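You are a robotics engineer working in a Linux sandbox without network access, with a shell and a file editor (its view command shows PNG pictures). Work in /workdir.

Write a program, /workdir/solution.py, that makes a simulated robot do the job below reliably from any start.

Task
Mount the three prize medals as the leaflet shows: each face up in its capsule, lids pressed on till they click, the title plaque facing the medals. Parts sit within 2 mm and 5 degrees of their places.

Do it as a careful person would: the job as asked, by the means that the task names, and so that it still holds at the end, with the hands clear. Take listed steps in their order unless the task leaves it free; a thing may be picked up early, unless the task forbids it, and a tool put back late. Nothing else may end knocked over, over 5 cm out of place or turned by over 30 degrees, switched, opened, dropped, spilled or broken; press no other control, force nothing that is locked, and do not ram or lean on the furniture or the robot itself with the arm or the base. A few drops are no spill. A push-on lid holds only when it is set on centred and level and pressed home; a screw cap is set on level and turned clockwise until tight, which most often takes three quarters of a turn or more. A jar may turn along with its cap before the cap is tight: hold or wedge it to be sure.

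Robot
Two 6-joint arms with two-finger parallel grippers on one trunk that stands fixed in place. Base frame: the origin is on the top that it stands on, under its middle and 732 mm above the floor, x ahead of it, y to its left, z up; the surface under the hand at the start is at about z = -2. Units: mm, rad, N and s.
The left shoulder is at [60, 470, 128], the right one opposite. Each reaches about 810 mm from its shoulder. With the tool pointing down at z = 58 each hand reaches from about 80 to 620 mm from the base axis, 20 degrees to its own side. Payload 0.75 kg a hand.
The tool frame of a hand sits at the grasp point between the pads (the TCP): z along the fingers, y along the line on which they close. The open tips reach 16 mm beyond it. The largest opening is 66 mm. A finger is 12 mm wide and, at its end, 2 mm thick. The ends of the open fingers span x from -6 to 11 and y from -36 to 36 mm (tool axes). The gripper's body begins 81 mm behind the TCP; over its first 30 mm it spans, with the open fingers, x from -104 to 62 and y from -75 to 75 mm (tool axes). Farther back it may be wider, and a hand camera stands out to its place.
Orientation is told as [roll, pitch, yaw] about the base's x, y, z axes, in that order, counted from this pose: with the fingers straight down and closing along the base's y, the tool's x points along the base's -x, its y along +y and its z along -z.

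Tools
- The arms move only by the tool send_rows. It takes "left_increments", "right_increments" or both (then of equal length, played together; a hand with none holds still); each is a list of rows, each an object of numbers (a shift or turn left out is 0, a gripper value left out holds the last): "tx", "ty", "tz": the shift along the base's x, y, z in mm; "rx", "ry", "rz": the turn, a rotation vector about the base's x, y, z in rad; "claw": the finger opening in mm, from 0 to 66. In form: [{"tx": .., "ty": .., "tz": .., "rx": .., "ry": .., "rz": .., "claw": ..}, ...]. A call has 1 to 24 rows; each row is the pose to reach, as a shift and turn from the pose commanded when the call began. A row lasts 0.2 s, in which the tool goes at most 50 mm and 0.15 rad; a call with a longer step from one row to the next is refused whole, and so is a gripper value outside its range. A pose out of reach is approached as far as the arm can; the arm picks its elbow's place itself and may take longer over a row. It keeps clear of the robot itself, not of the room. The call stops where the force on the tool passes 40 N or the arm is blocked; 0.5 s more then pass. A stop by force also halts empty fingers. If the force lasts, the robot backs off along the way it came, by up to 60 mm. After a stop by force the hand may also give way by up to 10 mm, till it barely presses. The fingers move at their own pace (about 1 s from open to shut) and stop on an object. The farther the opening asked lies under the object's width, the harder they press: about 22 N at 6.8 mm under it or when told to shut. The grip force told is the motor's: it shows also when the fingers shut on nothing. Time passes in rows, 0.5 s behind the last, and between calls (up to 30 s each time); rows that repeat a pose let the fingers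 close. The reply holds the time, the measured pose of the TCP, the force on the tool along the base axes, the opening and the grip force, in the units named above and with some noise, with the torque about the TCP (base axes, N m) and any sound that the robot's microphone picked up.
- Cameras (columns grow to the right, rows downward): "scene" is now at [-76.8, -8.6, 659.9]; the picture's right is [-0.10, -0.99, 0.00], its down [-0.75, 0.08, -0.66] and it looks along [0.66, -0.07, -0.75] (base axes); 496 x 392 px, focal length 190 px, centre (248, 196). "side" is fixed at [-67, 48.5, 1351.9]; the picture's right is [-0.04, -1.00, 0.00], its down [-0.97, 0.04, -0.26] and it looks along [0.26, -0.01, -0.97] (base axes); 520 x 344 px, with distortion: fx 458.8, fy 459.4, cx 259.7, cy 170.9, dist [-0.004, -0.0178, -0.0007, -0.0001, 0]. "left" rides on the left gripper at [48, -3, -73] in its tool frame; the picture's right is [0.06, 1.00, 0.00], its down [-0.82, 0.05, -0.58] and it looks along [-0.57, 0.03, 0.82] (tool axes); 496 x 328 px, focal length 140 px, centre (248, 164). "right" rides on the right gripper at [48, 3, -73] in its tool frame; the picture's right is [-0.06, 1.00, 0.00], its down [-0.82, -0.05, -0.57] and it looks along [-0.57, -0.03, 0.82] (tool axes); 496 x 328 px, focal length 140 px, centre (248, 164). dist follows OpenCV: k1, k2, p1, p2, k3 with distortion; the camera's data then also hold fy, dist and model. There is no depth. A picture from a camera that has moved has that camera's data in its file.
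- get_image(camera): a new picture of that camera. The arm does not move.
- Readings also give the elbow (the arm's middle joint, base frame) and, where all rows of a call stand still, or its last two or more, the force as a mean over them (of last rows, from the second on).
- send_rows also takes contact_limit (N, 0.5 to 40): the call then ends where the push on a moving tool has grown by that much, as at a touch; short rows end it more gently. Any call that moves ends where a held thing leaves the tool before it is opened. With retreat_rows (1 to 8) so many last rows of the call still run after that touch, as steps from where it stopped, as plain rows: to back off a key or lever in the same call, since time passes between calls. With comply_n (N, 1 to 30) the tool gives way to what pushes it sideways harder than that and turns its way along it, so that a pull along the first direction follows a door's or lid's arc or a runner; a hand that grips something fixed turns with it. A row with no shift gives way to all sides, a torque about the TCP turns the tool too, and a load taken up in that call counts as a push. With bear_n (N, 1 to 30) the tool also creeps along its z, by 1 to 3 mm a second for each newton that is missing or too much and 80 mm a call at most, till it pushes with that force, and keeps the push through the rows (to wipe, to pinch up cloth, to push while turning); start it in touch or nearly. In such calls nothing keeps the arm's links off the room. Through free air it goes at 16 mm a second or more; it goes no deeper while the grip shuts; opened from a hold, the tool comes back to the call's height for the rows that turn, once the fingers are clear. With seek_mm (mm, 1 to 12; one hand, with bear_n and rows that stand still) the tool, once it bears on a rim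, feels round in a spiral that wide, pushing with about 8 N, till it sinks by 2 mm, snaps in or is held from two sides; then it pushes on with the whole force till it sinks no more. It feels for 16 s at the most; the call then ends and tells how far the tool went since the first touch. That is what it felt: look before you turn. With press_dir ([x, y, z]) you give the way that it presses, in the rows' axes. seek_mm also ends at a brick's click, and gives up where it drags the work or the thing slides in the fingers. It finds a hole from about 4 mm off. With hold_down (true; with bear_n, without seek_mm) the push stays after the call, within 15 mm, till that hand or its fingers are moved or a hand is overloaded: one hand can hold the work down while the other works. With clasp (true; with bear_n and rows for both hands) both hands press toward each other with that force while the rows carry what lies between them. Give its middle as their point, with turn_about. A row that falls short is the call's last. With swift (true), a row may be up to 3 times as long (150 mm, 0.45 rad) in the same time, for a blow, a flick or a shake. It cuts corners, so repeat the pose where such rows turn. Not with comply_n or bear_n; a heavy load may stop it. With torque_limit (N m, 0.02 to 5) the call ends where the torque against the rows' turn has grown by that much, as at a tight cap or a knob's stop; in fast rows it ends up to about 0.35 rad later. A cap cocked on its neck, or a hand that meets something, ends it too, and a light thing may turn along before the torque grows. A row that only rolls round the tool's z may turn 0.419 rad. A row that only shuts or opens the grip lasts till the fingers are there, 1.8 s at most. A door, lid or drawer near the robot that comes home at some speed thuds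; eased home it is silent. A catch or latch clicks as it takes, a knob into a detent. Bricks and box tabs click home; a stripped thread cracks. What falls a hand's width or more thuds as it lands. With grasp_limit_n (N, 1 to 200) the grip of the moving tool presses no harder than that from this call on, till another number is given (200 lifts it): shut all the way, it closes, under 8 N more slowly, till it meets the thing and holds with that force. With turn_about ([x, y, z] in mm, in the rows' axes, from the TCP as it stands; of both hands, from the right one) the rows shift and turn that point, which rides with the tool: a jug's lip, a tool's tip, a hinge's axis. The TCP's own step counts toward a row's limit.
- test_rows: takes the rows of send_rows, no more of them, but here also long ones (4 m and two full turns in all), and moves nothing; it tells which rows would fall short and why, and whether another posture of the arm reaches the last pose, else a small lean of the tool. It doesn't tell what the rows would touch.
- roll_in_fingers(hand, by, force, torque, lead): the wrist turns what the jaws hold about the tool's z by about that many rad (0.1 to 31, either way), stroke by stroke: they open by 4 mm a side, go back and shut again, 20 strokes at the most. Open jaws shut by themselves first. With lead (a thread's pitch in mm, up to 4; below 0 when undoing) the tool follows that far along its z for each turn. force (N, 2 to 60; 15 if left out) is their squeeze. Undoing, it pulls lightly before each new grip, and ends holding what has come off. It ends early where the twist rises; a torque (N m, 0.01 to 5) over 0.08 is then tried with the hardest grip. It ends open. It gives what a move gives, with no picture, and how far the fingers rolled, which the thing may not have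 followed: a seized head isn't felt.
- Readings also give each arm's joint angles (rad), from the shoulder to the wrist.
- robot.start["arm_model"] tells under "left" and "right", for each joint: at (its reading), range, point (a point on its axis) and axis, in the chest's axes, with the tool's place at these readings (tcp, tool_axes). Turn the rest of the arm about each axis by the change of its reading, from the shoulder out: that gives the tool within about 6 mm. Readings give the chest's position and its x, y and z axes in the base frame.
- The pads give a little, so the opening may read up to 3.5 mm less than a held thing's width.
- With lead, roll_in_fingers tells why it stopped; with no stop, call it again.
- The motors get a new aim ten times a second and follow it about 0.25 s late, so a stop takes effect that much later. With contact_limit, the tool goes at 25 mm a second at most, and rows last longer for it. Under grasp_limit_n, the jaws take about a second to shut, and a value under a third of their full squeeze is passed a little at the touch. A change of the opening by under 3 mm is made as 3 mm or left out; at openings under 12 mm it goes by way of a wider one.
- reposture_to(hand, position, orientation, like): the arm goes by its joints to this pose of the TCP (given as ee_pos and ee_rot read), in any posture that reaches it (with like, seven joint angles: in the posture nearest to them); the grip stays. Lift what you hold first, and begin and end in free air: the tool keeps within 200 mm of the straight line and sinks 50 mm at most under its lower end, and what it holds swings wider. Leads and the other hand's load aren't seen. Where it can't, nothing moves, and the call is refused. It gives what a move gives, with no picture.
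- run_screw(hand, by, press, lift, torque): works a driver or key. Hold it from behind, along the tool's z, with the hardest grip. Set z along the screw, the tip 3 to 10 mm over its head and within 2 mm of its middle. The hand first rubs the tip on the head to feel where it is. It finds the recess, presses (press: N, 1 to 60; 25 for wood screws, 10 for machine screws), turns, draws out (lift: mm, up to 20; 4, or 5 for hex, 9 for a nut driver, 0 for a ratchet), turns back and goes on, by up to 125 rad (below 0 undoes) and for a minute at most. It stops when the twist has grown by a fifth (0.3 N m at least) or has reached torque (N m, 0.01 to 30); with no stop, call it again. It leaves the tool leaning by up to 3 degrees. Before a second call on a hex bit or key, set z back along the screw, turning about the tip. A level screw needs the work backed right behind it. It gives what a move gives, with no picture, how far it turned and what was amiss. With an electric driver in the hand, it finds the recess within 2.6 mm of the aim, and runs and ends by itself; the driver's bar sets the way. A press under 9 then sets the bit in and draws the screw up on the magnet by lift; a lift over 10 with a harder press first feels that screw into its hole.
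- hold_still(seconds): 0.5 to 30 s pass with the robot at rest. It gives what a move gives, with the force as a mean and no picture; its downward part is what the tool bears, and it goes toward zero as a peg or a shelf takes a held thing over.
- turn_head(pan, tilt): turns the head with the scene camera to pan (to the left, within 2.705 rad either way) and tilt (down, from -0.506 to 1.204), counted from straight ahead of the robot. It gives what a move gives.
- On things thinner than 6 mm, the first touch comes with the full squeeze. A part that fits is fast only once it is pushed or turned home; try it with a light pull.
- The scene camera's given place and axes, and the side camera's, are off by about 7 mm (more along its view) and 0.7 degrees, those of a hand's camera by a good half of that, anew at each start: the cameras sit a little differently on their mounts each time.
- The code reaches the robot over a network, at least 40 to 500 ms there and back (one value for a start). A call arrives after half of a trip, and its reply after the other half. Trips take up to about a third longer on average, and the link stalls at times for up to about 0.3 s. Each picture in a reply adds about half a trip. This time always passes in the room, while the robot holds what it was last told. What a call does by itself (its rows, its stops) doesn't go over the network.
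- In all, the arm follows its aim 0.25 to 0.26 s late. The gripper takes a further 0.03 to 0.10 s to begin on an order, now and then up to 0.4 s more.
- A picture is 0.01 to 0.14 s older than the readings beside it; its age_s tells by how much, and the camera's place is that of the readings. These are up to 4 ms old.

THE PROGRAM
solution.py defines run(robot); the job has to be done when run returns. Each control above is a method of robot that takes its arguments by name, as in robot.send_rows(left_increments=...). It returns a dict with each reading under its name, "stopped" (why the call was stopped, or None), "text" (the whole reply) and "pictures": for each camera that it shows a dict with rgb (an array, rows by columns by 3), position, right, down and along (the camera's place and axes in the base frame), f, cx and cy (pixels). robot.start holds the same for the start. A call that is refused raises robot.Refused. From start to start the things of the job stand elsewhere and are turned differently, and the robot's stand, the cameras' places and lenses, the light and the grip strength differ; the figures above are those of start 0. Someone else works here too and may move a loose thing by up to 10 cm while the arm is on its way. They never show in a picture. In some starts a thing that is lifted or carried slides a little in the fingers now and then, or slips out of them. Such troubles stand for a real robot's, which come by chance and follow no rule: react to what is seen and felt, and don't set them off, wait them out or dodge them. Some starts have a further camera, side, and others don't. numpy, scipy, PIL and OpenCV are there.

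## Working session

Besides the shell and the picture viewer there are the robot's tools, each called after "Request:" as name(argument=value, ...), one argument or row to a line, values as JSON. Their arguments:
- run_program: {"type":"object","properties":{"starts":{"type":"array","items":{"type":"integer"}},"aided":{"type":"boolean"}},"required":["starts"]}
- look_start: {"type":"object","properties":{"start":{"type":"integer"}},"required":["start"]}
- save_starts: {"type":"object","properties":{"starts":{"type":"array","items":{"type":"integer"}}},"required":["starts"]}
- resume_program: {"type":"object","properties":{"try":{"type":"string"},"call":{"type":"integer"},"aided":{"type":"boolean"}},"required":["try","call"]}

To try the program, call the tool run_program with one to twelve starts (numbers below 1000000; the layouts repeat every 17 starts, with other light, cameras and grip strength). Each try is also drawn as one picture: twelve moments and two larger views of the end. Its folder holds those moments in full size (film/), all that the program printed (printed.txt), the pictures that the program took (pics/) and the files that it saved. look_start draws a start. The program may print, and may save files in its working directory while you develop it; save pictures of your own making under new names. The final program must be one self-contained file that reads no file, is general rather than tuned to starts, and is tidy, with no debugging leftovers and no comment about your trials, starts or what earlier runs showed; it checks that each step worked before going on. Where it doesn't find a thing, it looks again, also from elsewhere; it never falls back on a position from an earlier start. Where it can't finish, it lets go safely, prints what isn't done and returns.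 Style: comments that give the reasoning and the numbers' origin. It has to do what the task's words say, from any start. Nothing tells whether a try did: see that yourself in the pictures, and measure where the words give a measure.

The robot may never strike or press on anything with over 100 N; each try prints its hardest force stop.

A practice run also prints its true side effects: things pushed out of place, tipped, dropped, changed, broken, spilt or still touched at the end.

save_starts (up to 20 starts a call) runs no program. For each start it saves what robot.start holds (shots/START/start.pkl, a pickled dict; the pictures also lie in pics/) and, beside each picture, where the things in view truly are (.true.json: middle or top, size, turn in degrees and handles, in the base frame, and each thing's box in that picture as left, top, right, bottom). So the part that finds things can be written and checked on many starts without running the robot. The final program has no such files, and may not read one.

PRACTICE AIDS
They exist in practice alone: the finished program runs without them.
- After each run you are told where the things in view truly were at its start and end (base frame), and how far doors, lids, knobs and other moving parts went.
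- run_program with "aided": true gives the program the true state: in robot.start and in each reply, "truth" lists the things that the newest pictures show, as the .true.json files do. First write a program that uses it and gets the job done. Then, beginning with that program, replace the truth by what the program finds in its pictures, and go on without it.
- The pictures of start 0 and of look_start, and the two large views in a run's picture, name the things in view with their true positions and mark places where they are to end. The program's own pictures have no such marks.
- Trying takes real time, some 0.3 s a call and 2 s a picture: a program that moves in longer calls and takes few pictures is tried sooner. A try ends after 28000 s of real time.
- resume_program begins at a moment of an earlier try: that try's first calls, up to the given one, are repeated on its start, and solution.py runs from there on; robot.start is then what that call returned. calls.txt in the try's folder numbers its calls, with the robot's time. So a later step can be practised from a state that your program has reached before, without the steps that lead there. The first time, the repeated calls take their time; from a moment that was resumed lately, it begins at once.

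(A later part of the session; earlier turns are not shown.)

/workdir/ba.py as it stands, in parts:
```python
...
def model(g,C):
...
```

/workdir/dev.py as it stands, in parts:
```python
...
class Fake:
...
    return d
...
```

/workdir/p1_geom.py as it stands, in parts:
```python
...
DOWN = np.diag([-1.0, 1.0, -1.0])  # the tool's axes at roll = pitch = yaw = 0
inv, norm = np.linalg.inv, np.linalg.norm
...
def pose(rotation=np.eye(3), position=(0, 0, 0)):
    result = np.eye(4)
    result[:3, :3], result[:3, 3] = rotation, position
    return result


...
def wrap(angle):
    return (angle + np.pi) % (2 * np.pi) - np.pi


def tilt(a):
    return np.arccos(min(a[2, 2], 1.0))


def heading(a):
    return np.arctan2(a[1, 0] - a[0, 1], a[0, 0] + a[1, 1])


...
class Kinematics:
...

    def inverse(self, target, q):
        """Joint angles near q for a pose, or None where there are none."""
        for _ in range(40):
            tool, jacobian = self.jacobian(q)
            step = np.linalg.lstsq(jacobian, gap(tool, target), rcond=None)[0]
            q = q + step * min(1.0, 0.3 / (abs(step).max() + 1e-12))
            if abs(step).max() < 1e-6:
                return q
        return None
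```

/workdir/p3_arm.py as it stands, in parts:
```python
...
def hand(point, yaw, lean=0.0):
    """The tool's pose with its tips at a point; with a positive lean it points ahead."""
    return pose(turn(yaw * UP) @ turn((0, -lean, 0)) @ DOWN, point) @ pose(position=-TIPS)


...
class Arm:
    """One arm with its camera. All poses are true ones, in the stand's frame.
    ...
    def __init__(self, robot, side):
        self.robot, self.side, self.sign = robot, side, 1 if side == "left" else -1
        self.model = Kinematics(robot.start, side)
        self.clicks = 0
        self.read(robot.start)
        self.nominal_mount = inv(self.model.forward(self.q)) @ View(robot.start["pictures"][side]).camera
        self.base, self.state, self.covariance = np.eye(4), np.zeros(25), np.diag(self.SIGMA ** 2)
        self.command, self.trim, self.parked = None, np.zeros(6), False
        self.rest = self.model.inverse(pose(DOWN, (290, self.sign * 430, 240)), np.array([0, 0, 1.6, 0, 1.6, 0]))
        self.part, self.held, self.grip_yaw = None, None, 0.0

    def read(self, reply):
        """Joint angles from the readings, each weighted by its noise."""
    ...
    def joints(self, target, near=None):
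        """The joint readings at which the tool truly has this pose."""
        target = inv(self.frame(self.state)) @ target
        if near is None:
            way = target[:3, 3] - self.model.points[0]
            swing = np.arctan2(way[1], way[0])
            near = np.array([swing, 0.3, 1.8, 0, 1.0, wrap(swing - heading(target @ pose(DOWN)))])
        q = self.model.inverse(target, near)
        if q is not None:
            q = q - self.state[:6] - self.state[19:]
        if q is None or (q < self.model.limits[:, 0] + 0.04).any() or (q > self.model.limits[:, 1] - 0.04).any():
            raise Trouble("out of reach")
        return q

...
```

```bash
    def allow_shift(self):
        """Stand and board are loose: after a touch, let the filter find them anew."""
        for index, sigma in ((12, 0.3), (13, 0.3), (15, 0.001), (16, 1.0), (17, 1.0), (18, 0.008)):
            self.covariance[index, index] += sigma ** 2

    def sag(self, q):
        _, points, axes = self.model.chain(q)
        return self.SAG * (np.cross(points[4] - points, -UP) * axes).sum(1)

    def sync(self, q):
        """Rows count from the last command, which no reading tells. This sets it outright."""
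        command = q - self.sag(q)
        target = self.model.forward(command)
        self.read(self.robot.reposture_to(
            hand=self.side, position=target[:3, 3].tolist(), like=np.insert(command, 2, 0).tolist(),
            orientation=Rotation.from_matrix(target[:3, :3] @ DOWN).as_euler("xyz").tolist()))
        self.command = command

    def send(self, commands, claw=None, **options):
        """Play joint commands as rows."""
        origin = self.model.forward(self.command)
        way = gap(origin, self.model.forward(commands[0]))
        count = int(max(norm(way[:3]) / 35, norm(way[3:]) / 0.12))
        commands = list(np.linspace(self.command, commands[0], count + 2)[1:-1]) + commands
        rows = [dict(zip(("tx", "ty", "tz", "rx", "ry", "rz"), gap(origin, self.model.forward(q)).tolist()))
                for q in commands]
        if claw is not None:
            rows = [dict(row, claw=float(claw)) for row in rows]
        reply = self.robot.send_rows(**{self.side + "_increments": rows}, **options)
        self.read(reply)
        self.command, self.parked = None if reply["stopped"] else commands[-1], False
        if reply["stopped"]:
            raise Trouble(f"the arm stopped: {reply['stopped']}")

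    def move(self, *targets, claw=None, speed=32.0):
        """Go through the poses on straight lines, easing in and out, with sag and friction offset."""
        commands, q, start = [], self.q, self.tool()
        for target in targets:
            way = gap(start, target)
            count = int(1.3 * max(norm(way[:3]), 290 * norm(way[3:])) / speed) + 2
            for s in np.arange(1, count + 1) / count:
                s -= 0.3 * np.sin(2 * np.pi * s) / (2 * np.pi)
                before, q = q, self.joints(pose(turn(way[3:] * s) @ start[:3, :3], start[:3, 3] + way[:3] * s), q)
                commands.append(q - self.sag(q) + np.clip((q - before) / 1e-3, -1, 1) * self.BAND)
            start = target
        commands.append(commands[-1])
        for first in range(0, len(commands), 22):
            self.send(commands[first:first + 22], claw)
        if norm(gap(self.tool(), start)[:3]) > 15:
            self.command = None
            raise Trouble("the arm fell short")

    def settle(self, target, rise, gain):
        """Come down on a pose the same way each time, so that friction repeats and can be trimmed."""
        q = self.joints(target, self.q)
        up = self.joints(shifted(target, rise * UP), q) - q
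        aside = np.array([0.006, 0, 0, 0.008, 0, 0.012])  # gives the joints that a descent leaves still a side to come from
        band, end = np.where(aside > 0, 1, -np.sign(up)) * self.BAND, q - self.sag(q) + self.trim
        top = end + up - band
        self.send([top, top - aside, top - aside, top + 2 * band * (aside > 0)]
                  + [end + up * left + band for left in (0.75, 0.5, 0.25, 0, 0, 0)])
        self.miss = q - self.q  #D
        self.trim = self.trim + gain * (q - self.q)

    def sink_line(self, point):
        """How a point on the hand moves for each mm that the shoulder lowers it."""
        _, points, axes = self.model.chain(self.q)
        frame = self.frame(self.state)
        way = np.cross(frame[:3, :3] @ axes[1], point - apply(frame, points[1]))
        return way / -way[2]

    def sink(self, depth):
        """Lower the tool by the shoulder alone, so that the other joints stay where they stuck."""
        step = np.eye(6)[1] * depth / -self.model.jacobian(self.q)[1][2, 1]
        count = int(abs(depth) / 2.5) + 1
        self.send([self.command + step * min(k / count, 1) for k in range(1, count + 2)])

    def slide(self, shift):
        """Shift the command, keeping whatever push it holds."""
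        step = self.joints(shifted(self.tool(), shift), self.q) - self.q
        self.send([self.command + step * share for share in (0.5, 1, 1)])

    def push(self, q, force):
        """Bear straight down from the posture q. A command that merely lay deeper would also push sideways."""
        give = -force * self.model.jacobian(q)[1][2] / self.STIFFNESS
        command = q - self.sag(q) + give + np.clip(give / 0.02, -1, 1) * self.BAND
        self.send([(self.command + command) / 2, command, command])

    def grip(self, claw, force=200, ease=0.0):
        """Move the fingers with the joints unloaded; a joint on the verge of sliding would jump."""
        rest = self.q - self.sag(self.q) - ease * self.BAND * np.eye(6)[1]
        self.send([rest] * 2)
        self.send([rest], claw, grasp_limit_n=force)

    def rise(self, height, speed=15.0):
        """Straight up, till the tips are at least this high."""
        lift = height - apply(self.tool(), TIPS)[2]
        if lift > 4:
            self.move(shifted(self.tool(), lift * UP), speed=speed)

    def park(self):
        if not self.parked:
            self.rise(70)
            self.move(self.tool(self.rest), claw=66)
            self.parked = True

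    def regain(self):
        """After a stop: up into free air, and take command again."""
        if self.command is None:
            self.read(self.robot.send_rows(**{self.side + "_increments": [{"tz": z} for z in (8, 16, 24, 32)]}))
            self.sync(self.q)
E
cat > p4_job.py <<'E'


class Job:
    """The leaflet's steps: cups into the sockets, medals into the cups, lids on, plaque into the slot."""

    # How far the fingertips reach down a part's side. On a medal they must leave
    # enough of its 5 mm free for it to enter the cup before they meet the rim.
    OVERLAP = {"cup": 7.0, "lid": 5.0, "medal": 2.5, "plaque": 12.0}
    GRIP = 12  # N: holds every part, and is gentle on the thin capsules
    TRAVEL_Z = 72.0  # empty fingertips clear the stand's load (48 mm) here
    # What stands round the board, kept clear of with a margin: x and y range, height.
    NEIGHBOURS = (((215, 500, 228, 460), 65), ((300, 500, 228, 460), 110), ((215, 500, -440, -290), 115),
                  ((-50, 130, 490, 700), 160), ((-50, 130, -700, -490), 160))
    PLACES = np.mgrid[-190:240:2.5, -420:420:2.5, 0:1].reshape(3, -1).T

    def __init__(self, robot):
        self.robot = robot
        self.arms = [Arm(robot, "left"), Arm(robot, "right")]
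        self.parts = [Disc(kind, size) for kind in ("cup", "medal", "lid") for size in ("large", "small", "medium")]
        self.parts.append(Plaque())

    def of_kind(self, kind, part):
        return next(other for other in self.parts if (other.kind, other.size) == (kind, part.size))

    def known(self, *ignored):
        return [part for part in self.parts if part.pose is not None and part not in ignored]

    # ---- Seeing ----

    def look(self, arm):
        view = arm.picture()
        if arm.part:
            arm.part.pose = arm.tool(view.q) @ arm.held
        arm.locate(view, [part.hull(part.pose) for part in self.known()])
        return view

    def calibrate(self):
        """Find the stand, learn each arm's errors from views of it, and find the parts in the same views."""
        for arm in self.arms:
            arm.sync(arm.rest)
            arm.parked = True
        for pan, slope in ((None, None), (0.0, 0.85), (0.2, 0.95), (-0.2, 0.75)):
            if pan is not None:
                self.robot.turn_head(pan=pan, tilt=slope)
            stand, share = find_stand(View(self.robot.get_image(camera="scene")["pictures"]["scene"]))
            note('stand', share)  #D
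            if share > 0.5:
                break
        else:
            raise Trouble("the stand is not to be seen")
        survey = []
        for arm in self.arms:
            arm.base, views = inv(stand), []
            self.call(arm)
            for x, y, z, yaw in ((-45, 190, 170, 0), (30, 110, 90, -0.8), (40, 100, 80, 0.4),
                                 (55, 210, 170, 0), (150, 215, 170, 0)):
                arm.move(hand((x, arm.sign * y, z), arm.sign * yaw), claw=66)
                views.append(arm.picture())
            arm.fit_mount(views)
            for view in views + views[:1]:
                arm.locate(view)
            note(arm.side, arm.state[:6] * 57.3, arm.state[16:19], [v.info for v in views])  #D
            if sum(view.located for view in views) < 3:
                raise Trouble("the hand's camera does not find the stand")
            survey += views
        for v in survey: keep('survey', v)  #D
        self.find(survey)

    def find(self, views):
        """Give the missing parts their poses. Their rings are much alike, so the best matches choose first."""
        def free(part, places):
            apart = [other.distance(apply(inv(other.pose), places)) > 5 for other in self.known(part)]
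            return np.all(apart + [np.ones(len(places))], 0)

        candidates = []
        for part in (part for part in self.parts if part.pose is None):
            poses = part.resting(self.PLACES)
            scores = part.match(views, poses) * free(part, poses[:, :3, 3])
            for _ in range(4):
                guess = poses[scores.argmax()]
                near = sorted((view for view in views if view.sees(view.project(guess[None, :3, 3]))[0]),
                              key=lambda view: norm(view.camera[:3, 3] - guess[:3, 3]))[:3]
                if near:
                    lean = 0.1 if isinstance(part, Disc) else 0.01
                    fit = part.fit(near, guess, (4, 4, 1.5, lean, lean, part.YAW_SIGMA), (3, 2, 2))
                    candidates.append((scores.max() + fit.strength, part, fit))
                scores[norm(poses[:, :2, 3] - guess[:2, 3], axis=1) < 20] = 0
        # True parts score 0.25 to 0.38, chance matches under 0.18.
        for value, part, fit in sorted(candidates, key=lambda candidate: -candidate[0]):
            if part.pose is None and value > 0.18 and fit.share > 0.5 and free(part, fit.pose[None, :3, 3])[0]:
                part.pose = fit.pose
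                note('found', part.name, value, fit.share, *versus(self, part))  #D

    def search(self, part):
        """Look for a missing part from above, then from lower down and farther out."""
        for spots in (((-45, 190, 170), (55, 210, 170), (150, 215, 170)),
                      ((-90, 120, 120), (20, 80, 120), (130, 100, 120), (150, 280, 130), (40, 300, 130), (-60, 290, 130))):
            views = []
            for arm in sorted(self.arms, key=lambda arm: arm.parked):
                self.call(arm)
                arm.rise(self.TRAVEL_Z)
                for x, y, z in spots:
                    arm.move(hand((x, arm.sign * y, z), 0), claw=66)
                    views.append(self.look(arm))
                    keep('search', views[-1])  #D
                self.find(views)
                if part.pose is not None:
                    return
        raise Trouble("it is not to be found")

    def measure(self, part, views, spread, reaches):
        """Refit a part at rest. One that lies flat has the height of what it lies on."""
        lean = 0.08 if isinstance(part, Disc) else 0.01
        fit = part.fit(views, part.pose, (spread, spread, 1.5, lean, lean, part.YAW_SIGMA), reaches)
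        x, y, z = fit.pose[:3, 3]
        support = min((TABLE_Z, 0.0, PEG_Z, FELT_Z), key=lambda height: abs(height - z))
        note('  free fit', fit.pose[:3, 3], tilt(fit.pose) * 57.3, fit.share)  #D
        if tilt(fit.pose) < 0.09 and abs(support - z) < 2.5:
            guess = level((x, y, support), heading(fit.pose))
            fit = part.fit(views, guess, (1.5, 1.5, 0.5, 0.003, 0.003, part.YAW_SIGMA), (2, 2))
        note('  measure', fit.share, fit.hits, *versus(self, part, fit.pose), views[-1].info)  #D
        keep('measure', views[-1], rim(part, fit.pose, views[-1]))  #D
        if fit.share < 0.5:
            part.pose = None
            self.find(views[-1:])
            raise Trouble("it is not where it was")
        part.pose = fit.pose

    def check_hold(self, arm):
        """The pads give, so a held part reads up to 3.5 mm narrower than it is."""
        if not arm.part.width - 3.6 < arm.width < arm.part.width + 1.5:
            raise Trouble("it is not in the fingers")

    def measure_held(self, arm):
        """Refit the part in the fingers. It can slide along the pads and pivot between them."""
        self.check_hold(arm)
        part, view = arm.part, self.look(arm)
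        sigma = (1.5, 0.5, 1.0, 0.012, 0.05, min(part.YAW_SIGMA, 0.01))
        fit = part.fit([view], view.tool @ arm.held, sigma, (3, 2, 2), arm.grip_yaw)
        if fit.share < 0.7:
            wide = part.fit([view], view.tool @ arm.held, np.multiply(sigma, (3, 1, 3, 1, 4, 1)), (9, 6, 3, 2, 2), arm.grip_yaw)
            fit = wide if wide.share > fit.share + 0.1 else fit
        if fit.share > 0.45:
            arm.held = inv(view.tool) @ fit.pose
        part.pose = view.tool @ arm.held
        note('  held', arm.held[:3, 3], arm.held[:2, 2] * 57.3, fit.share, 'w', arm.width, 'F', arm.force, *versus(self, part), view.info)  #D
        keep('held', view, rim(part, part.pose, view), stand_outline(view.camera[:3, 3])[:, :3])  #D

    # ---- Planning ----

    def relief(self, points, ignored):
        """The height of whatever lies under the points, with 5 mm of room round the parts."""
        heights = [ground(points)] + [np.where(inside(box, points), top, TABLE_Z) for box, top in self.NEIGHBOURS]
        # The leaflet's foot is 185 mm behind the stand at the nearest; it leans back by 20 degrees.
        heights.append(np.where(abs(points[:, 1] + 30) < 255, (points[:, 0] - 185) / 0.364 + TABLE_Z, TABLE_Z))
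        for part in self.known(*ignored):
            beside = part.distance(apply(inv(part.pose), np.c_[points[:, :2], np.full(len(points), part.pose[2, 3])]))
            room = 5 if isinstance(part, Disc) else 12  # the plaque stands between blocks
            heights.append(np.where(beside < room, part.hull(part.pose)[:, 2].max(), TABLE_Z))
        return np.max(heights, 0)

    def effort(self, arm, tool, opening, ignored):
        """How awkward a pose of the hand is; 1 is as bad as one more handing over."""
        try:
            q = arm.joints(tool)
        except Trouble:
            return np.inf
        fingers = [(x, side * (opening / 2 + y), z) for side in (1, -1) for x, y, z in
                   ((-2, 0, 15.5), (9, 0, 15.5), (3, 5, 15.5), (-11, 2, -10), (14, 14, -10), (0, 25, -40))]
        body = [(x, side * y, -75) for side in (1, -1) for x, y in ((-110, 28), (68, 22), (28, 80), (-28, 80))]
        points = apply(tool, fingers + body)
        clash = max((self.relief(points, ignored) + 1 - points[:, 2]).max(), 0)
        # With the elbow straighter than 0.85 rad the tool comes to rest millimetres off.
        stretch = max(1.3 - q[2], 0) / 0.45
        return stretch ** 2 + min(clash, 3) + clash / 10 + (tilt(tool @ pose(DOWN)) / 0.6) ** 2 + (q[5] / 2.5) ** 2

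    def opening(self, part):
        return min(66.0, max(part.width + 14, 30.0))

    def grasp(self, part, yaw, lean):
        """The tool's pose in the part's frame."""
        return hand((0, 0, part.height - self.OVERLAP[part.kind]), yaw, lean)

    def seat(self, part):
        """Where a part belongs, and the height at which it enters there."""
        if part.kind == "plaque":
            return np.r_[SLOT, FLOOR_Z], SLOT_Z
        if part.kind == "cup":
            return np.r_[SOCKETS[part.size], FLOOR_Z], FELT_Z
        cup = self.of_kind("cup", part)
        return np.r_[cup.pose[:2, 3], FLOOR_Z + FOAM], FLOOR_Z + cup.height

    def best_spin(self, arm, part, grasp, yaw, place):
        """The effort of setting a part down at a place, and its turn there. Medals and plaque keep theirs."""
        spins = [0.0] if part.kind in ("medal", "plaque") else arm.bearing(place) - yaw + np.array([0, -0.5, 0.5])
        ignored = [other for other in self.parts if other.size == part.size]
        return min((self.effort(arm, level(place, spin) @ grasp, part.width + 6, ignored), spin) for spin in spins)

    def plan(self, part):
        """Choose arm, yaw and lean of the grasp, and whether the part goes straight to its seat."""
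        options, place = [], self.seat(part)[0]
        detour = {"cup": 1.0, "lid": 1.0, "medal": 4.0, "plaque": np.inf}[part.kind]
        if tilt(part.pose) < 0.05 and norm(part.pose[:2, 3] - (-128, 0)) < 110:
            detour += 3  # it lies where both arms reach it already
        for arm in self.arms:
            bearing = arm.bearing(part.pose[:3, 3]) - heading(part.pose)
            yaws = bearing + np.arange(-7, 8) * 0.25 if isinstance(part, Disc) else [-arm.sign * np.pi / 2]
            for lean in (-0.5, -0.25, 0.0, 0.12, 0.25, 0.37):
                onward = None
                for yaw in yaws:
                    grasp = self.grasp(part, yaw, lean)
                    cost = self.effort(arm, part.pose @ grasp, self.opening(part), [part])
                    if cost == np.inf:
                        continue
                    if onward is None or part.kind == "medal":
                        onward = self.best_spin(arm, part, grasp, yaw, place)[0]
                    options += [(cost + onward + (lean / 0.45) ** 2, arm, yaw, lean, True),
                                (cost + detour + 0.2 + (lean / 0.9) ** 2, arm, yaw, lean, False)]
        best = min(options, key=lambda option: option[0], default=(np.inf,))
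        if best[0] > 12:
            raise Trouble("neither hand can take it")
        note('PLAN', part.name, best[0], best[1].side, 'yaw', (best[2] + heading(part.pose)) * 57.3, 'lean', best[3], 'direct', best[4])  #D
        return best[1:]

    # ---- Handling ----

    def call(self, arm):
        """Only one arm is over the board at a time."""
        for other in self.arms:
            if other is not arm:
                other.park()

    def pick(self, arm, part, yaw, lean):
        grasp, planned = self.grasp(part, yaw, lean), part.pose
        self.call(arm)
        arm.rise(self.TRAVEL_Z)
        target = part.pose @ grasp
        arm.move(shifted(target, (self.TRAVEL_Z - apply(target, TIPS)[2]) * UP), claw=66)
        first = self.look(arm)
        self.measure(part, [first], 4, (8, 4, 2, 2))
        over = self.OVERLAP[part.kind] + 4  # the tips are 4 mm over the part here
        arm.move(shifted(part.pose @ grasp, (over + 8) * UP), claw=self.opening(part), speed=22)
        arm.trim[:] = 0
        arm.settle(shifted(part.pose @ grasp, over * UP), 8, 1.0)
        self.measure(part, [first, self.look(arm)] if tilt(part.pose) > 0.05 else [self.look(arm)], 2, (4, 2, 2))
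        change = gap(planned, part.pose)
        if norm(change[:3]) > 12 or norm(change[3:]) > 0.25:
            raise Trouble("it lies otherwise than planned")
        depth = 0.6 if part.kind == "medal" else 1.2
        for attempt in range(8):
            arm.settle(part.pose @ grasp, over + 4, 0.6)
            view = self.look(arm)
            fit = part.fit([view], part.pose, (1.5, 1.5, 0.5, 0.01, 0.01, part.YAW_SIGMA), (3, 2, 2))
            if fit.share < 0.4:
                raise Trouble("it does not show between the fingers")
            part.pose = fit.pose
            error = apply(inv(part.pose) @ view.tool, TIPS) - apply(grasp, TIPS)
            note('  pre', fit.x[:3], fit.share, 'err', error, 'miss', arm.miss * 1e3, 'trim', arm.trim * 1e3)  #D
            keep('pre', view, rim(part, part.pose, view))  #D
            slack = 1 + attempt / 6
            if abs(error[2]) < depth * slack and norm(error[:2]) < 1.5 * slack:
                break
        else:
            raise Trouble("the hand does not come to rest round it")
        arm.part, arm.held, arm.grip_yaw = part, inv(view.tool) @ part.pose, yaw
        arm.held[1, 3] = 0
        arm.grip(0, self.GRIP)
        note('  grip', arm.width)  #D
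        self.check_hold(arm)
        arm.move(shifted(arm.tool(), 25 * UP), speed=12)
        self.measure_held(arm)

    def carry(self, arm, target):
        """To 8 mm over the target, and no higher on the way than needed: a part that slips falls less far."""
        part, start = arm.part, arm.tool()
        hulls = [part.hull(tool @ arm.held) for tool in (start, target)]
        sweep = np.vstack([hulls[0] + (hulls[1] - hulls[0]) * share for share in np.linspace(0, 1, 60)])
        height = self.relief(sweep, [part]).max() + 12
        lifts = [max(height - hull[:, 2].min(), least) for hull, least in zip(hulls, (0, 14))]
        arm.move(shifted(start, lifts[0] * UP), shifted(target, lifts[1] * UP), speed=24)
        self.measure_held(arm)

    def release(self, arm):
        """Open a little, with the weight off the tips, and leave straight up."""
        part = arm.part
        arm.grip(min(66, part.width + 6), ease=0.5)
        arm.part = None
        for each in self.arms:
            each.allow_shift()
        arm.move(shifted(arm.tool(), 14 * UP), speed=8)
        arm.move(shifted(arm.tool(), max(self.TRAVEL_Z - apply(arm.tool(), TIPS)[2], 15) * UP), claw=66)

    def put_down(self, arm):
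        """Lay the part on the table before the board, where both arms reach it."""
        part = arm.part
        other = self.arms[arm is self.arms[0]]
        axis = arm.held[:3, 2]
        lean = np.clip(np.arctan2(axis[0], -axis[2]) * -1, -0.15, 0.45)
        options = []
        for y in range(-100, 101, 25):
            place = np.array([-128.0, y, TABLE_Z])
            if self.relief(place + np.vstack([ring(12) * r for r in (10, 28, 44)]), [part]).max() > TABLE_Z:
                continue
            tool = hand(place + UP * part.height, arm.bearing(place), lean)
            onward = self.effort(other, hand(place + UP * part.height, other.bearing(place), 0.1), 66, [part])
            options.append((self.effort(arm, tool, 66, [part]) + min(onward, 5) + abs(y) / 1000, tool))
        if not options:
            raise Trouble("there is no room to put it down")
        target = min(options, key=lambda option: option[0])[1]

        def clearance(tool):
            return part.hull(tool @ arm.held)[:, 2].min() - TABLE_Z

        self.carry(arm, shifted(target, -clearance(target) * UP))
        arm.move(shifted(target, (4 - clearance(target)) * UP), speed=12)
        self.measure_held(arm)
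        arm.sink(clearance(arm.tool()) + 1.5)
        placed = arm.tool() @ arm.held
        self.release(arm)
        part.pose = level(np.r_[placed[:2, 3], TABLE_Z], heading(placed))
        self.measure(part, [self.look(arm)], 4, (8, 4, 2, 2))

    def hover(self, arm, goal, weights, height):
        """Bring the held part to rest over the goal, so that sinking takes it there. Returns the way left."""
        part = arm.part
        for attempt in range(9):
            line = arm.sink_line(goal[:3, 3])
            above = height + (2 if attempt == 0 else 0)
            arm.settle(shifted(goal, -above * line) @ inv(arm.held), 8, 0.9 if attempt == 0 else 0.5)
            self.measure_held(arm)
            error = gap(goal, part.pose)
            left = error[2]
            error[:3] += line * left
            note('  hover', error[:2], left, error[3:] * 57.3, 'miss', arm.miss * 1e3, 'trim', arm.trim * 1e3)  #D
            if norm(error * weights) < 1 + attempt / 10 and -0.3 < left < 5:
                return left
        raise Trouble("the hand does not come to rest over the seat")

    def insert(self, arm):
        """Lower a cup, medal or lid into its seat. They fit with about 0.7 mm to spare all round."""
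        part = arm.part
        seat, entry = self.seat(part)
        spin = self.best_spin(arm, part, inv(arm.held), arm.grip_yaw, seat)[1]
        mouth = np.r_[seat[:2], entry]
        self.carry(arm, level(mouth, spin) @ inv(arm.held))
        arm.move(level(mouth + 12 * UP, spin) @ inv(arm.held), speed=15)
        arm.trim[:] = 0
        for attempt in range(4):
            # What the pictures cannot tell is tried out: each new attempt aims a little to another side.
            aside = 0.6 * (attempt > 0) * turn(2.1 * attempt * UP)[0]
            left = self.hover(arm, level(mouth + aside, spin), np.array([2.5, 2.5, 0, 15, 15, 0]), 2.0)
            if part.kind == "medal":  # it drops the last bit; the tips stay off the rim
                tips = min(apply(arm.tool(), [(x, 0, 15.5) for x in (-1, 7.5)])[:, 2])
                arm.sink(min(left + 2.0, tips - entry - 0.2))
                expected = entry - 0.5
            else:
                arm.sink(left + entry - seat[2] + 2.5)
                expected = seat[2] + 1.6
            self.check_hold(arm)
            view = self.look(arm)
            part.pose = view.tool @ arm.held
            note('  sunk', *versus(self, part), 'tips', apply(view.tool, TIPS), 'F', arm.force, view.info)  #D
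            keep('sunk', view, rim(part, part.pose, view))  #D
            if part.pose[2, 3] < expected or part.kind == "medal":
                break
            arm.move(shifted(arm.tool(), 12 * UP), speed=8)
            self.measure_held(arm)
        self.release(arm)
        part.pose = level(seat, spin)
        self.verify(arm, part)

    def verify(self, arm, part):
        """A part that has caught on the rim leans by 7 degrees or more, and stands 2.5 mm too high."""
        seat, view = self.seat(part)[0], self.look(arm)
        fit = part.fit([view], part.pose, (1.5, 1.5, 2, 0.08, 0.08, 0.001), (4, 2, 2))
        note('  verify', fit.share, fit.x[:3], tilt(fit.pose) * 57.3, *versus(self, part, fit.pose), view.info)  #D
        keep('verify', view, rim(part, fit.pose, view))  #D
        if part.kind == "cup":
            if fit.share < 0.5 or tilt(fit.pose) > 0.08 or norm(fit.pose[:3, 3] - seat) > 3:
                part.pose = fit.pose
                raise Trouble("it does not sit in its socket")
            part.pose = part.fit([view], part.pose, (0.6, 0.6, 0.3, 0.002, 0.002, 0.001), (2, 2)).pose
            note('  cup at', part.pose[:3, 3] - seat)  #D
        if part.kind == "lid":
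            self.press(arm, part)
        part.seated = True

    def press(self, arm, lid):
        """Press on the lid's middle with both fingertips, harder and harder, till it clicks."""
        top, clicks = lid.pose[:3, 3] + lid.height * UP, arm.clicks
        target = min((hand(top, arm.bearing(top), lean) for lean in (0, 0.12, 0.25, 0.37)),
                     key=lambda tool: self.effort(arm, shifted(tool, 3 * UP), 20, self.parts))
        arm.move(shifted(target, 14 * UP), claw=20, speed=20)
        arm.trim[:] = 0
        for attempt in range(4):
            arm.settle(shifted(target, 4 * UP), 8, 0.8)
            error = gap(target, self.look(arm).tool)
            if norm(error[:2]) < 1.8:
                break
        arm.sink(error[2] + 2)
        touch = arm.q
        for force in range(6, 40, 4):
            arm.push(touch, force)
            note('  press', force, arm.force, arm.clicks - clicks, (arm.q - touch) * 1e3)  #D
            if arm.clicks > clicks or norm(arm.force) > 32:  # the robot itself stops at 40 N
                break
        arm.push(touch, 0)
        for each in self.arms:
            each.allow_shift()
        arm.rise(self.TRAVEL_Z, 12)
        v = self.look(arm); note('  pressed', *versus(self, lid), 'board', arm.state[16:18], arm.state[18] * 57.3); keep('pressed', v)  #D
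        if arm.clicks == clicks:
            raise Trouble("it did not click")

    def insert_plaque(self, arm):
        """The near end goes in first, is slid against the slot's end, and the far end follows."""
        part = arm.part
        seat, entry = self.seat(part)
        near = np.array([0.0, arm.sign, 0.0])
        slant = 0.085  # the far end is 7.5 mm higher, so it is still out when the near one is 4 mm in
        goal = pose(turn(np.cross(UP, near) * slant), np.r_[seat[:2], entry + part.radius * slant] - 2 * near)
        self.carry(arm, goal @ inv(arm.held))
        arm.move(shifted(goal, 12 * UP) @ inv(arm.held), speed=15)
        arm.trim[:] = 0
        for attempt in range(6):
            aside = np.array([(0, 0.6, -0.6, 0, 1.1, -1.1)[attempt], 0, 0])
            left = self.hover(arm, shifted(goal, aside), np.array([2.8, 0.8, 0, 30, 60, 120]), 2.0)
            arm.sink(left + 4)
            v = self.look(arm); note('  in1', *versus(self, part, v.tool @ arm.held), arm.force); keep('in1', v)  #D
            arm.slide(3.5 * near)
            v = self.look(arm); note('  in2', *versus(self, part, v.tool @ arm.held), arm.force); keep('in2', v)  #D
            arm.sink(entry - seat[2] - 4 + part.radius * slant + 3)
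            self.check_hold(arm)
            view = self.look(arm)
            part.pose = view.tool @ arm.held
            note('  sunk', *versus(self, part), 'F', arm.force); keep('sunk', view, rim(part, part.pose, view))  #D
            if part.pose[2, 3] < seat[2] + 3:
                break
            arm.move(shifted(arm.tool(), 20 * UP), speed=8)
            self.measure_held(arm)
        else:
            raise Trouble("it does not go into the slot")
        self.release(arm)
        part.pose, part.seated = level(seat), True
        arm.move(hand((5, 0, 75), 0, 0.35)); v = self.look(arm); keep('front', v, rim(part, part.pose, v)); note('  final', *versus(self, part))  #D

    def recover(self):
        """Come to a known state with empty hands. A part that is lost is looked for anew."""
        for arm in self.arms:
            arm.regain()
            part = arm.part
            if part is None:
                continue
            try:
                self.check_hold(arm)
                self.put_down(arm)
            except Trouble:
                arm.regain()
                arm.part, part.pose = None, None
                arm.grip(self.opening(part))

    def mount(self, part):
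        for _ in range(9):
            try:
                self.recover()
                if part.pose is None:
                    self.search(part)
                arm, yaw, lean, direct = self.plan(part)
                self.pick(arm, part, yaw, lean)
                if not direct:
                    self.put_down(arm)
                    continue
                (self.insert if isinstance(part, Disc) else self.insert_plaque)(arm)
                return
            except (Trouble, self.robot.Refused) as trouble:
                note('TROUBLE', part.name, repr(trouble))  #D
                last = trouble
        raise Trouble(f"{part.name}: {last}")


def run(robot):
    job = Job(robot)
    robot.job = job  #D
    try:
        job.calibrate()
        for part in job.parts:
            job.mount(part)
    except (Trouble, robot.Refused) as trouble:
        print("Stopped -", trouble)
    job.recover()
    for arm in job.arms:
        arm.park()
    missing = [part.name for part in job.parts if not part.seated]
    print("Not done: " + ", ".join(missing) if missing else "All three medals and the plaque are mounted.")
E
cat > rec.py <<'E'


import pickle, traceback, time
NOTES = []
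class Rec:
    def __init__(s, robot):
        s._r = robot; s.start = robot.start; s.Refused = robot.Refused; s.calls = []; s.truth = {}; s.tn = {}; s.S = None; s.job = None
        s._t(robot.start)
    def _t(s, r):
        for t in r.get('truth') or []: s.truth[t['name']] = t; s.tn[t['name']] = len(s.calls)
    def __getattr__(s, n):
        def f(**k):
            r = getattr(s._r, n)(**k); s.calls.append((n, k, {a: b for a, b in r.items() if a != 'pictures'})); s._t(r)
            if r.get('heard') or r.get('stopped'): note('   !!', n, r.get('heard'), r.get('stopped'))
            return r
        return f
REC = [None]
def note(*a):
    np.set_printoptions(precision=1, suppress=True, linewidth=250)
    with open('notes.txt', 'a') as f: print(len(REC[0].calls), *['%.2f' % x if isinstance(x, float) else x for x in a], file=f)
def keep(tag, view, *sets, **k):
    d = dict(view.__dict__, rgb=cv2.imencode('.png', view.rgb.astype(np.uint8))[1], clear=cv2.imencode('.png', view.clear)[1])
    R = REC[0]; J = R.job
    NOTES.append(dict(tag=tag, n=len(R.calls), view=d, sets=[view.project(s) for s in sets], truth=dict(R.truth), S=R.S,
                      poses={p.name: p.pose for p in J.parts}, held=[(a.part.name, a.held.copy(), a.grip_yaw) for a in J.arms if a.part], **k))
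def rim(part, placed, view):
    return apply(placed, part.outline(apply(inv(placed), view.camera[:3, 3]))[:, :3])
def tname(p):
    return 'title plaque' if p.kind == 'plaque' else dict(small='bronze', medium='silver', large='gold')[p.size] + ' prize medal' if p.kind == 'medal' else f'{p.size} capsule {p.kind}'
def versus(job, part, placed=None):
    R = REC[0]; T = R.truth; placed = part.pose if placed is None else placed
    out = ['at', placed[:3, 3], 't%.1f' % (tilt(placed) * 57.3)]
    if R.S is None and all(k + ' prize medal' in T for k in ('gold', 'silver', 'bronze')):
        m = np.array([T[k + ' prize medal']['centre'] for k in ('gold', 'silver', 'bronze')]); d = m[1] - m[0]
        Q = turn([0, 0, (np.arctan2(d[1], d[0]) - np.pi / 2 + np.radians(T['gold prize medal']['yaw'] + 90)) / 2]); R.S = pose(Q, m.mean(0) - Q @ [110, 5 / 3, 11.4]); R.yaw0 = T['gold prize medal']['yaw']
    t = T.get(tname(part))
    if t and R.S is not None:
        out += ['TRUE' if R.tn[tname(part)] == len(R.calls) else 'old', apply(inv(R.S), t['centre']) - placed[:3, 2] * part.height / 2, 't%d' % t['tilt']] + (['y%d' % (t['yaw'] - R.yaw0)] if part.kind in ('medal', 'plaque') else [])
    return out
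_run = run
def run(robot):
    REC[0] = R = Rec(robot); t0 = time.time()
    try: _run(R)
    except Exception: note(traceback.format_exc()); print(traceback.format_exc()[-600:])
    note('END real', time.time() - t0, 'cpu', time.process_time())
    pickle.dump(dict(start=robot.start, calls=R.calls, notes=NOTES), open('log.pkl', 'wb'))
E
cat > mk.sh <<'E'
cat p1_geom.py p2_vision.py p3_arm.py p4_job.py "$@" rec.py > solution.py
E
cat >> dev.py <<'E'
def load(run):
    d=pickle.load(open(sorted(glob.glob('runs/%s*/log.pkl'%run))[-1],'rb'))
    for n in d['notes']:
        v=View.__new__(View); v.__dict__.update(n['view']); v.rgb=cv2.imdecode(v.rgb,-1).astype(np.float32); v.clear=cv2.imdecode(v.clear,-1); n['v']=v
    return d
def note(*a): print(*['%.2f' % x if isinstance(x, float) else x for x in a])
def keep(*a,**k): pass
def rim(part, placed, view): return apply(placed, part.outline(apply(inv(placed), view.camera[:3, 3]))[:, :3])
def versus(job,part,placed=None): return [(part.pose if placed is None else placed)[:3,3]]
exec(open('p4_job.py').read())
E
cat > sh.py <<'E'
# python3 sh.py RUN tagfilter [n0 n1 [box [scale]]] : montage of kept views
exec(open('dev.py').read())
d=load(sys.argv[1]); ims=[]
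N=[n for n in d['notes'] if sys.argv[2]=='.' or any(t in n['tag'] for t in sys.argv[2].split(','))]
if len(sys.argv)>3: N=[n for n in N if int(sys.argv[3])<=n['n']<=int(sys.argv[4])]
box=eval(sys.argv[5]) if len(sys.argv)>5 else (168,70,328,200); k=400/(box[2]-box[0])*(float(sys.argv[6]) if len(sys.argv)>6 else 1)
for n in N[:12]:
    im=draw(n['v'],n['sets'],box,k); cv2.putText(im,'%d %s'%(n['n'],n['tag']),(20,12),0,.4,(255,255,255)); ims.append(im)
mont(ims,'v/a.png',min(len(ims),max(1,int(1610/ims[0].shape[1]))),1)
E
cat > t.py <<'E'
exec(open('dev.py').read())
import time
def tn(p): return 'title plaque' if p.kind=='plaque' else dict(small='bronze',medium='silver',large='gold')[p.size]+' prize medal' if p.kind=='medal' else f'{p.size} capsule {p.kind}'
_note=note
for L in range(17):
    s=pickle.load(open('shots/%d/start.pkl'%L,'rb')); J=Job(Fake(s)); T=TAB[L]; Si=inv(standpose(T)); note=lambda *a:None
    for a in J.arms: a.base=Si
    for p in J.parts:
        t=T[tn(p)]; c=apply(Si,t['centre']); P=level(c-UP*p.height/2)
        if t['tilt']>3:
            q=c*[1,1,0]; w=unit(q-np.array([np.clip(q[0],-60,150),np.clip(q[1],-290,290),0])); R=turn(np.cross(UP,w)*np.radians(t['tilt'])); P=pose(R,c-R[:,2]*p.height/2)
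        p.pose=P
    o=[]; t0=time.time()
    for p in J.parts:
        for k in range(3):
            got=[]; note=lambda *a:got.append(a)
            try: arm,yaw,lean,direct=J.plan(p)
            except Trouble as e: o.append('FAIL '+p.name); break
            g=got[0]; o.append('%s%s:%s%.0f/%.0f%s(%.1f)'%(p.size[0],p.kind[0],arm.side[0].upper(),wrap(g[5]/57.3)*57.3,lean*57.3,'' if direct else '>',g[2]))
            if direct: p.pose=level(J.seat(p)[0]); break
            p.pose=level((-128,0,TABLE_Z))
    print(L,' '.join(o),'%.0fs'%(time.time()-t0))
E
python3 t.py
```

```text
0 lc:L-48/0(0.0) sc:L-37/0(0.0) mc:L-28/7(0.6) lm:R71/7(0.2) sm:L-49/7(0.6) mm:L-57/7(0.7) ll:R65/0(0.4) sl:R61/0>(1.2) sl:L-73/0(0.0) ml:R148/7(0.6) FAIL title plaque 10s
1 lc:L-44/7(0.6) sc:L-78/0(0.6) mc:L-75/-29>(1.6) mc:R82/0(0.0) lm:R62/0(0.0) sm:R69/0(0.1) mm:R60/14(0.9) ll:R-24/0(0.4) sl:R43/0(0.1) ml:R138/7(0.6) FAIL title plaque 11s
2 lc:L-32/0(0.0) sc:L-46/0(0.0) mc:L17/21(10.1) lm:R70/0(0.1) sm:L-53/7(0.3) mm:L-60/7(0.6) ll:R-36/7(0.6) sl:R44/14(1.0) ml:R147/7(0.6) FAIL title plaque 10s
3 lc:L-48/0(0.0) FAIL small cup mc:L-32/7(0.4) lm:R62/7(0.2) sm:L-74/7(0.3) mm:L-68/7(0.5) ll:R31/0(0.4) sl:R64/0>(1.2) sl:L-86/21(1.6) ml:R-41/7(0.6) tp:L-90/0(0.2) 11s
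4 lc:L-49/0(0.1) sc:L25/7(0.3) mc:L-36/14(0.9) lm:R65/0(0.1) sm:L-55/7(0.7) mm:L-63/14(1.0) ll:R39/0(0.0) sl:R39/14(0.9) ml:R127/0(0.4) FAIL title plaque 10s
5 lc:L-61/0>(1.2) lc:R75/0(0.0) sc:L-58/7(0.2) mc:L-37/0>(1.2) mc:R75/0(0.0) lm:R55/0(0.0) sm:R62/0(0.0) mm:R54/14(0.8) ll:R28/0(0.0) sl:R21/0(0.0) ml:R45/0(0.0) tp:L-90/21(2.5) 11s
6 lc:L-27/0(0.0) sc:L-43/0(0.0) mc:L-33/14(0.8) lm:R68/7(0.2) sm:L-49/14(0.8) mm:L-57/14(0.8) ll:R38/7(0.2) sl:R42/14(1.2) ml:R69/0(0.0) FAIL title plaque 9s
7 lc:L-54/0(0.0) sc:L-37/0(0.0) mc:R100/0(0.4) lm:R64/14(0.7) sm:L-56/0(0.0) mm:L-63/7(0.2) ll:R51/7(0.6) sl:R53/0>(1.2) sl:L-83/0(0.0) ml:R33/0(0.0) tp:L-90/0(0.2) 10s
8 lc:L-26/7(0.3) sc:L-33/0(0.0) mc:L-17/-14>(1.4) mc:R85/0(0.0) lm:R67/0(0.0) sm:R73/7(0.6) mm:L-58/21(1.8) ll:R16/0(0.2) sl:R40/7(0.5) ml:R60/0(0.0) FAIL title plaque 11s
9 lc:L-65/14(0.8) sc:L-67/0(0.0) mc:L-52/0>(1.2) mc:R81/0(0.0) lm:R59/0(0.0) sm:R67/0(0.0) mm:R58/7(0.4) ll:R-23/0(0.3) sl:R36/0(0.0) ml:R21/0(0.0) tp:L-90/14(1.4) 11s
10 lc:L-58/0(0.0) sc:L-26/0(0.0) mc:L42/7(0.4) lm:L-58/7(0.7) sm:L-53/0(0.0) mm:L-60/0(0.0) ll:R52/14(0.9) sl:R48/0>(1.2) sl:L-81/0(0.0) ml:R141/7(0.7) tp:L-90/0(0.2) 11s
11 lc:L-43/0(0.0) sc:L-38/0(0.0) mc:L-23/14(0.8) lm:R71/0(0.1) sm:L-51/7(0.7) mm:L-58/14(0.8) ll:R103/0(0.3) sl:R45/14(1.0) ml:R68/0(0.0) FAIL title plaque 10s
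12 lc:L35/7(1.0) sc:L-54/0(0.0) mc:L-44/0>(1.2) mc:R88/0(0.0) lm:R67/0(0.0) sm:R73/0(0.1) mm:R64/14(0.8) ll:R64/0(0.0) sl:R37/0(0.1) ml:R59/0(0.0) FAIL title plaque 11s
13 lc:L-40/0(0.0) sc:L-27/0(0.0) mc:L-25/7(0.2) lm:R72/7(0.3) sm:L-52/0(0.1) mm:L-59/7(0.2) ll:R57/7(0.3) sl:R58/0>(1.2) sl:L-78/0(0.0) ml:R69/0(0.0) FAIL title plaque 12s
14 lc:L-54/7(0.3) sc:L-72/0(0.7) mc:L-29/0>(1.2) mc:R90/0(0.0) lm:R70/0(0.0) sm:R76/0(0.1) mm:R66/14(0.8) ll:R77/0(0.0) sl:R52/0(0.1) ml:R42/0(0.0) FAIL title plaque 11s
15 lc:L-54/7(0.4) sc:L57/7(1.4) mc:L-42/0>(1.2) mc:R89/0(0.0) lm:R68/0(0.0) sm:R74/0(0.1) mm:R65/14(0.8) ll:R75/0(0.1) sl:R45/0(0.1) ml:R42/0(0.0) FAIL title plaque 11s
16 lc:L-58/0(0.0) sc:L-24/-14(1.7) mc:L-31/7(0.2) lm:R61/7(0.6) sm:L-59/0(0.0) mm:L-67/7(0.2) ll:R46/7(0.4) sl:R35/0>(1.2) sl:L-87/0(0.0) ml:R47/0(0.0) tp:L-90/0(0.2) 12s
```

```bash
cd /workdir && python3 - <<'E'
s=open('p3_arm.py').read()
s=s.replace('''        if near is None:
            way = target[:3, 3] - self.model.points[0]
            swing = np.arctan2(way[1], way[0])
            near = np.array([swing, 0.3, 1.8, 0, 1.0, wrap(swing - heading(target @ pose(DOWN)))])
        q = self.model.inverse(target, near)
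''','''        q = self.model.inverse(target, self.model.posture(target) if near is None else near)
''')
s=s.replace('''        self.rest = self.model.inverse(pose(DOWN, (290, self.sign * 430, 240)), np.array([0, 0, 1.6, 0, 1.6, 0]))
''','''        rest = pose(DOWN, (290, self.sign * 430, 240))
        self.rest = self.model.inverse(rest, self.model.posture(rest))
''')
open('p3_arm.py','w').write(s)
s=open('p1_geom.py').read()
s=s.replace('''    def inverse(self''','''    def posture(self, target):
        """Rough joint angles for a pose with the tool about down: elbow up, wrist unflipped."""
        way = target[:3, 3] - self.points[0]
        swing = np.arctan2(way[1], way[0])
        twist = wrap(heading(target @ pose(DOWN)) - swing)
        return np.array([swing * np.sign(self.axes[0, 2]), 0.3, 1.8, 0, 1.0, twist * np.sign(self.axes[5, 2])])

    def inverse(self''')
open('p1_geom.py','w').write(s)
s=open('p4_job.py').read()
s=s.replace("for lean in (-0.5, -0.25, 0.0, 0.12, 0.25, 0.37):","for lean in (-0.25, 0.0, 0.12, 0.25, 0.37) + (-0.5, 0.6, 0.8) * bool(tilt(part.pose) > 0.2):")
s=s.replace("np.clip(np.arctan2(axis[0], -axis[2]) * -1, -0.15, 0.45)","np.clip(np.arctan2(-axis[0], -axis[2]), -0.15, 0.45)")
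open('p4_job.py','w').write(s)
E
python3 - <<'E'
exec(open('dev.py').read())
s=pickle.load(open('shots/0/start.pkl','rb'))
for h in('left','right'):
    a=Arm(Fake(s),h); print(a.model.axes, a.rest, a.model.posture(a.model.tool), a.model.zero)
ax=inv(hand((0,0,0),.3,.25))[:3,2]; print(np.arctan2(-ax[0],-ax[2]))
E
python3 t.py
```

```text
[[ 0.    0.   -1.  ]
 [ 0.32  0.95  0.  ]
 [ 0.32  0.95  0.  ]
 [-0.94  0.32 -0.09]
 [ 0.32  0.95  0.  ]
 [ 0.02 -0.01  1.  ]] [ 0.17 -0.41  1.94  0.    1.61  0.17] [0.33 0.3  1.8  0.   1.   0.33] [ 0.33 -0.06  1.55 -0.    1.68  0.33]
[[ 0.    0.    1.  ]
 [-0.89  0.45  0.  ]
 [-0.89  0.45  0.  ]
 [ 0.44  0.86  0.26]
 [-0.89  0.45  0.  ]
 [-0.01 -0.02 -1.  ]] [ 0.17 -0.41  1.94  0.    1.61  0.17] [1.1  0.3  1.8  0.   1.   1.09] [1.1  0.58 0.72 0.   1.86 1.09]
0.25000000000000006
0 lc:L-48/0(0.0) sc:L-37/0(0.0) mc:L-28/7(0.6) lm:R71/7(0.2) sm:L-49/7(0.6) mm:L-57/7(0.7) ll:R65/0(0.4) sl:R61/0>(1.2) sl:L-73/0(0.0) ml:R148/7(0.6) tp:L-90/0(0.4) 9s
1 lc:L-44/7(0.6) sc:L-135/7(0.5) mc:L-89/-29>(1.6) mc:R82/0(0.0) lm:R62/0(0.0) sm:R69/0(0.1) mm:R60/14(0.9) ll:R-24/0(0.4) sl:R43/0(0.1) ml:R138/7(0.6) tp:L-90/14(1.3) 11s
2 lc:L-32/0(0.0) sc:L-46/0(0.0) mc:L-40/46>(2.9) mc:R86/0(0.0) lm:R70/0(0.1) sm:L-53/7(0.3) mm:L-60/7(0.6) ll:R-36/7(0.6) sl:R44/14(1.0) ml:R147/7(0.6) tp:L-90/0(0.3) 10s
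3 lc:L-48/0(0.0) sc:L-48/46>(9.7) sc:L-86/0(0.0) mc:L-32/7(0.4) lm:R62/7(0.2) sm:L-60/7(0.2) mm:L-68/7(0.5) ll:R31/0(0.4) sl:R36/14(1.1) ml:R-41/7(0.6) tp:L-90/0(0.2) 9s
4 lc:L-49/0(0.1) sc:L25/7(0.3) mc:L-36/14(0.9) lm:R65/0(0.1) sm:L-55/7(0.7) mm:L-63/14(1.0) ll:R39/0(0.0) sl:R39/14(0.9) ml:R127/0(0.4) tp:L-90/7(0.4) 8s
5 lc:L-61/0>(1.2) lc:R75/0(0.0) sc:L-58/7(0.2) mc:L-37/0>(1.2) mc:R75/0(0.0) lm:R55/0(0.0) sm:R62/0(0.0) mm:R54/14(0.8) ll:R28/0(0.0) sl:R21/0(0.0) ml:R45/0(0.0) tp:L-90/21(2.5) 9s
6 lc:L-27/0(0.0) sc:L-43/0(0.0) mc:L-33/14(0.8) lm:R68/7(0.2) sm:L-49/14(0.8) mm:L-57/14(0.8) ll:R38/7(0.2) sl:R42/14(1.2) ml:R69/0(0.0) tp:L-90/7(0.5) 7s
7 lc:L-54/0(0.0) sc:L-37/0(0.0) mc:R100/0(0.4) lm:R64/14(0.7) sm:L-56/0(0.0) mm:L-63/7(0.2) ll:R51/7(0.6) sl:R53/0>(1.2) sl:L-83/0(0.0) ml:R33/0(0.0) tp:L-90/0(0.2) 8s
8 lc:L-26/7(0.3) sc:L-33/0(0.0) mc:L-17/-14>(1.4) mc:R85/0(0.0) lm:R67/0(0.0) sm:R73/7(0.6) mm:L-58/21(1.8) ll:R16/0(0.2) sl:R40/7(0.5) ml:R60/0(0.0) tp:L-90/14(1.2) 10s
9 lc:L-65/14(0.8) sc:L-67/0(0.0) mc:L-52/0>(1.2) mc:R81/0(0.0) lm:R59/0(0.0) sm:R67/0(0.0) mm:R58/7(0.4) ll:R-23/0(0.3) sl:R36/0(0.0) ml:R21/0(0.0) tp:L-90/14(1.4) 9s
10 lc:L-58/0(0.0) sc:L-26/0(0.0) mc:L42/7(0.4) lm:L-58/7(0.7) sm:L-53/0(0.0) mm:L-60/0(0.0) ll:R52/14(0.9) sl:R48/0>(1.2) sl:L-81/0(0.0) ml:R141/7(0.7) tp:L-90/0(0.2) 9s
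11 lc:L-43/0(0.0) sc:L-38/0(0.0) mc:L-23/14(0.8) lm:R71/0(0.1) sm:L-51/7(0.7) mm:L-58/14(0.8) ll:R103/0(0.3) sl:R45/14(1.0) ml:R68/0(0.0) tp:L-90/7(0.5) 8s
12 lc:L35/7(1.0) sc:L-54/0(0.0) mc:L-44/0>(1.2) mc:R88/0(0.0) lm:R67/0(0.0) sm:R73/0(0.1) mm:R64/14(0.8) ll:R64/0(0.0) sl:R37/0(0.1) ml:R59/0(0.0) tp:L-90/14(1.2) 9s
13 lc:L-40/0(0.0) sc:L-27/0(0.0) mc:L-25/7(0.2) lm:R72/7(0.3) sm:L-52/0(0.1) mm:L-59/7(0.2) ll:R57/7(0.3) sl:R58/0>(1.2) sl:L-78/0(0.0) ml:R69/0(0.0) tp:L-90/0(0.2) 8s
14 lc:L-54/7(0.3) sc:L-130/7(0.6) mc:L-29/0>(1.2) mc:R90/0(0.0) lm:R70/0(0.0) sm:R76/0(0.1) mm:R66/14(0.8) ll:R77/0(0.0) sl:R52/0(0.1) ml:R42/0(0.0) tp:L-90/14(1.1) 9s
15 lc:L-54/7(0.4) sc:L57/7(1.4) mc:L-42/0>(1.2) mc:R89/0(0.0) lm:R68/0(0.0) sm:R74/0(0.1) mm:R65/14(0.8) ll:R75/0(0.1) sl:R45/0(0.1) ml:R42/0(0.0) tp:L-90/14(1.2) 10s
16 lc:L-58/0(0.0) sc:L-167/7(1.2) mc:L-31/7(0.2) lm:R61/7(0.6) sm:L-59/0(0.0) mm:L-67/7(0.2) ll:R46/7(0.4) sl:R35/0>(1.2) sl:L-87/0(0.0) ml:R47/0(0.0) tp:L-90/0(0.2) 8s
```

```bash
cd /workdir
./mk.sh && python3 -c "import ast;ast.parse(open('solution.py').read())"
```

```text
(no output)
```

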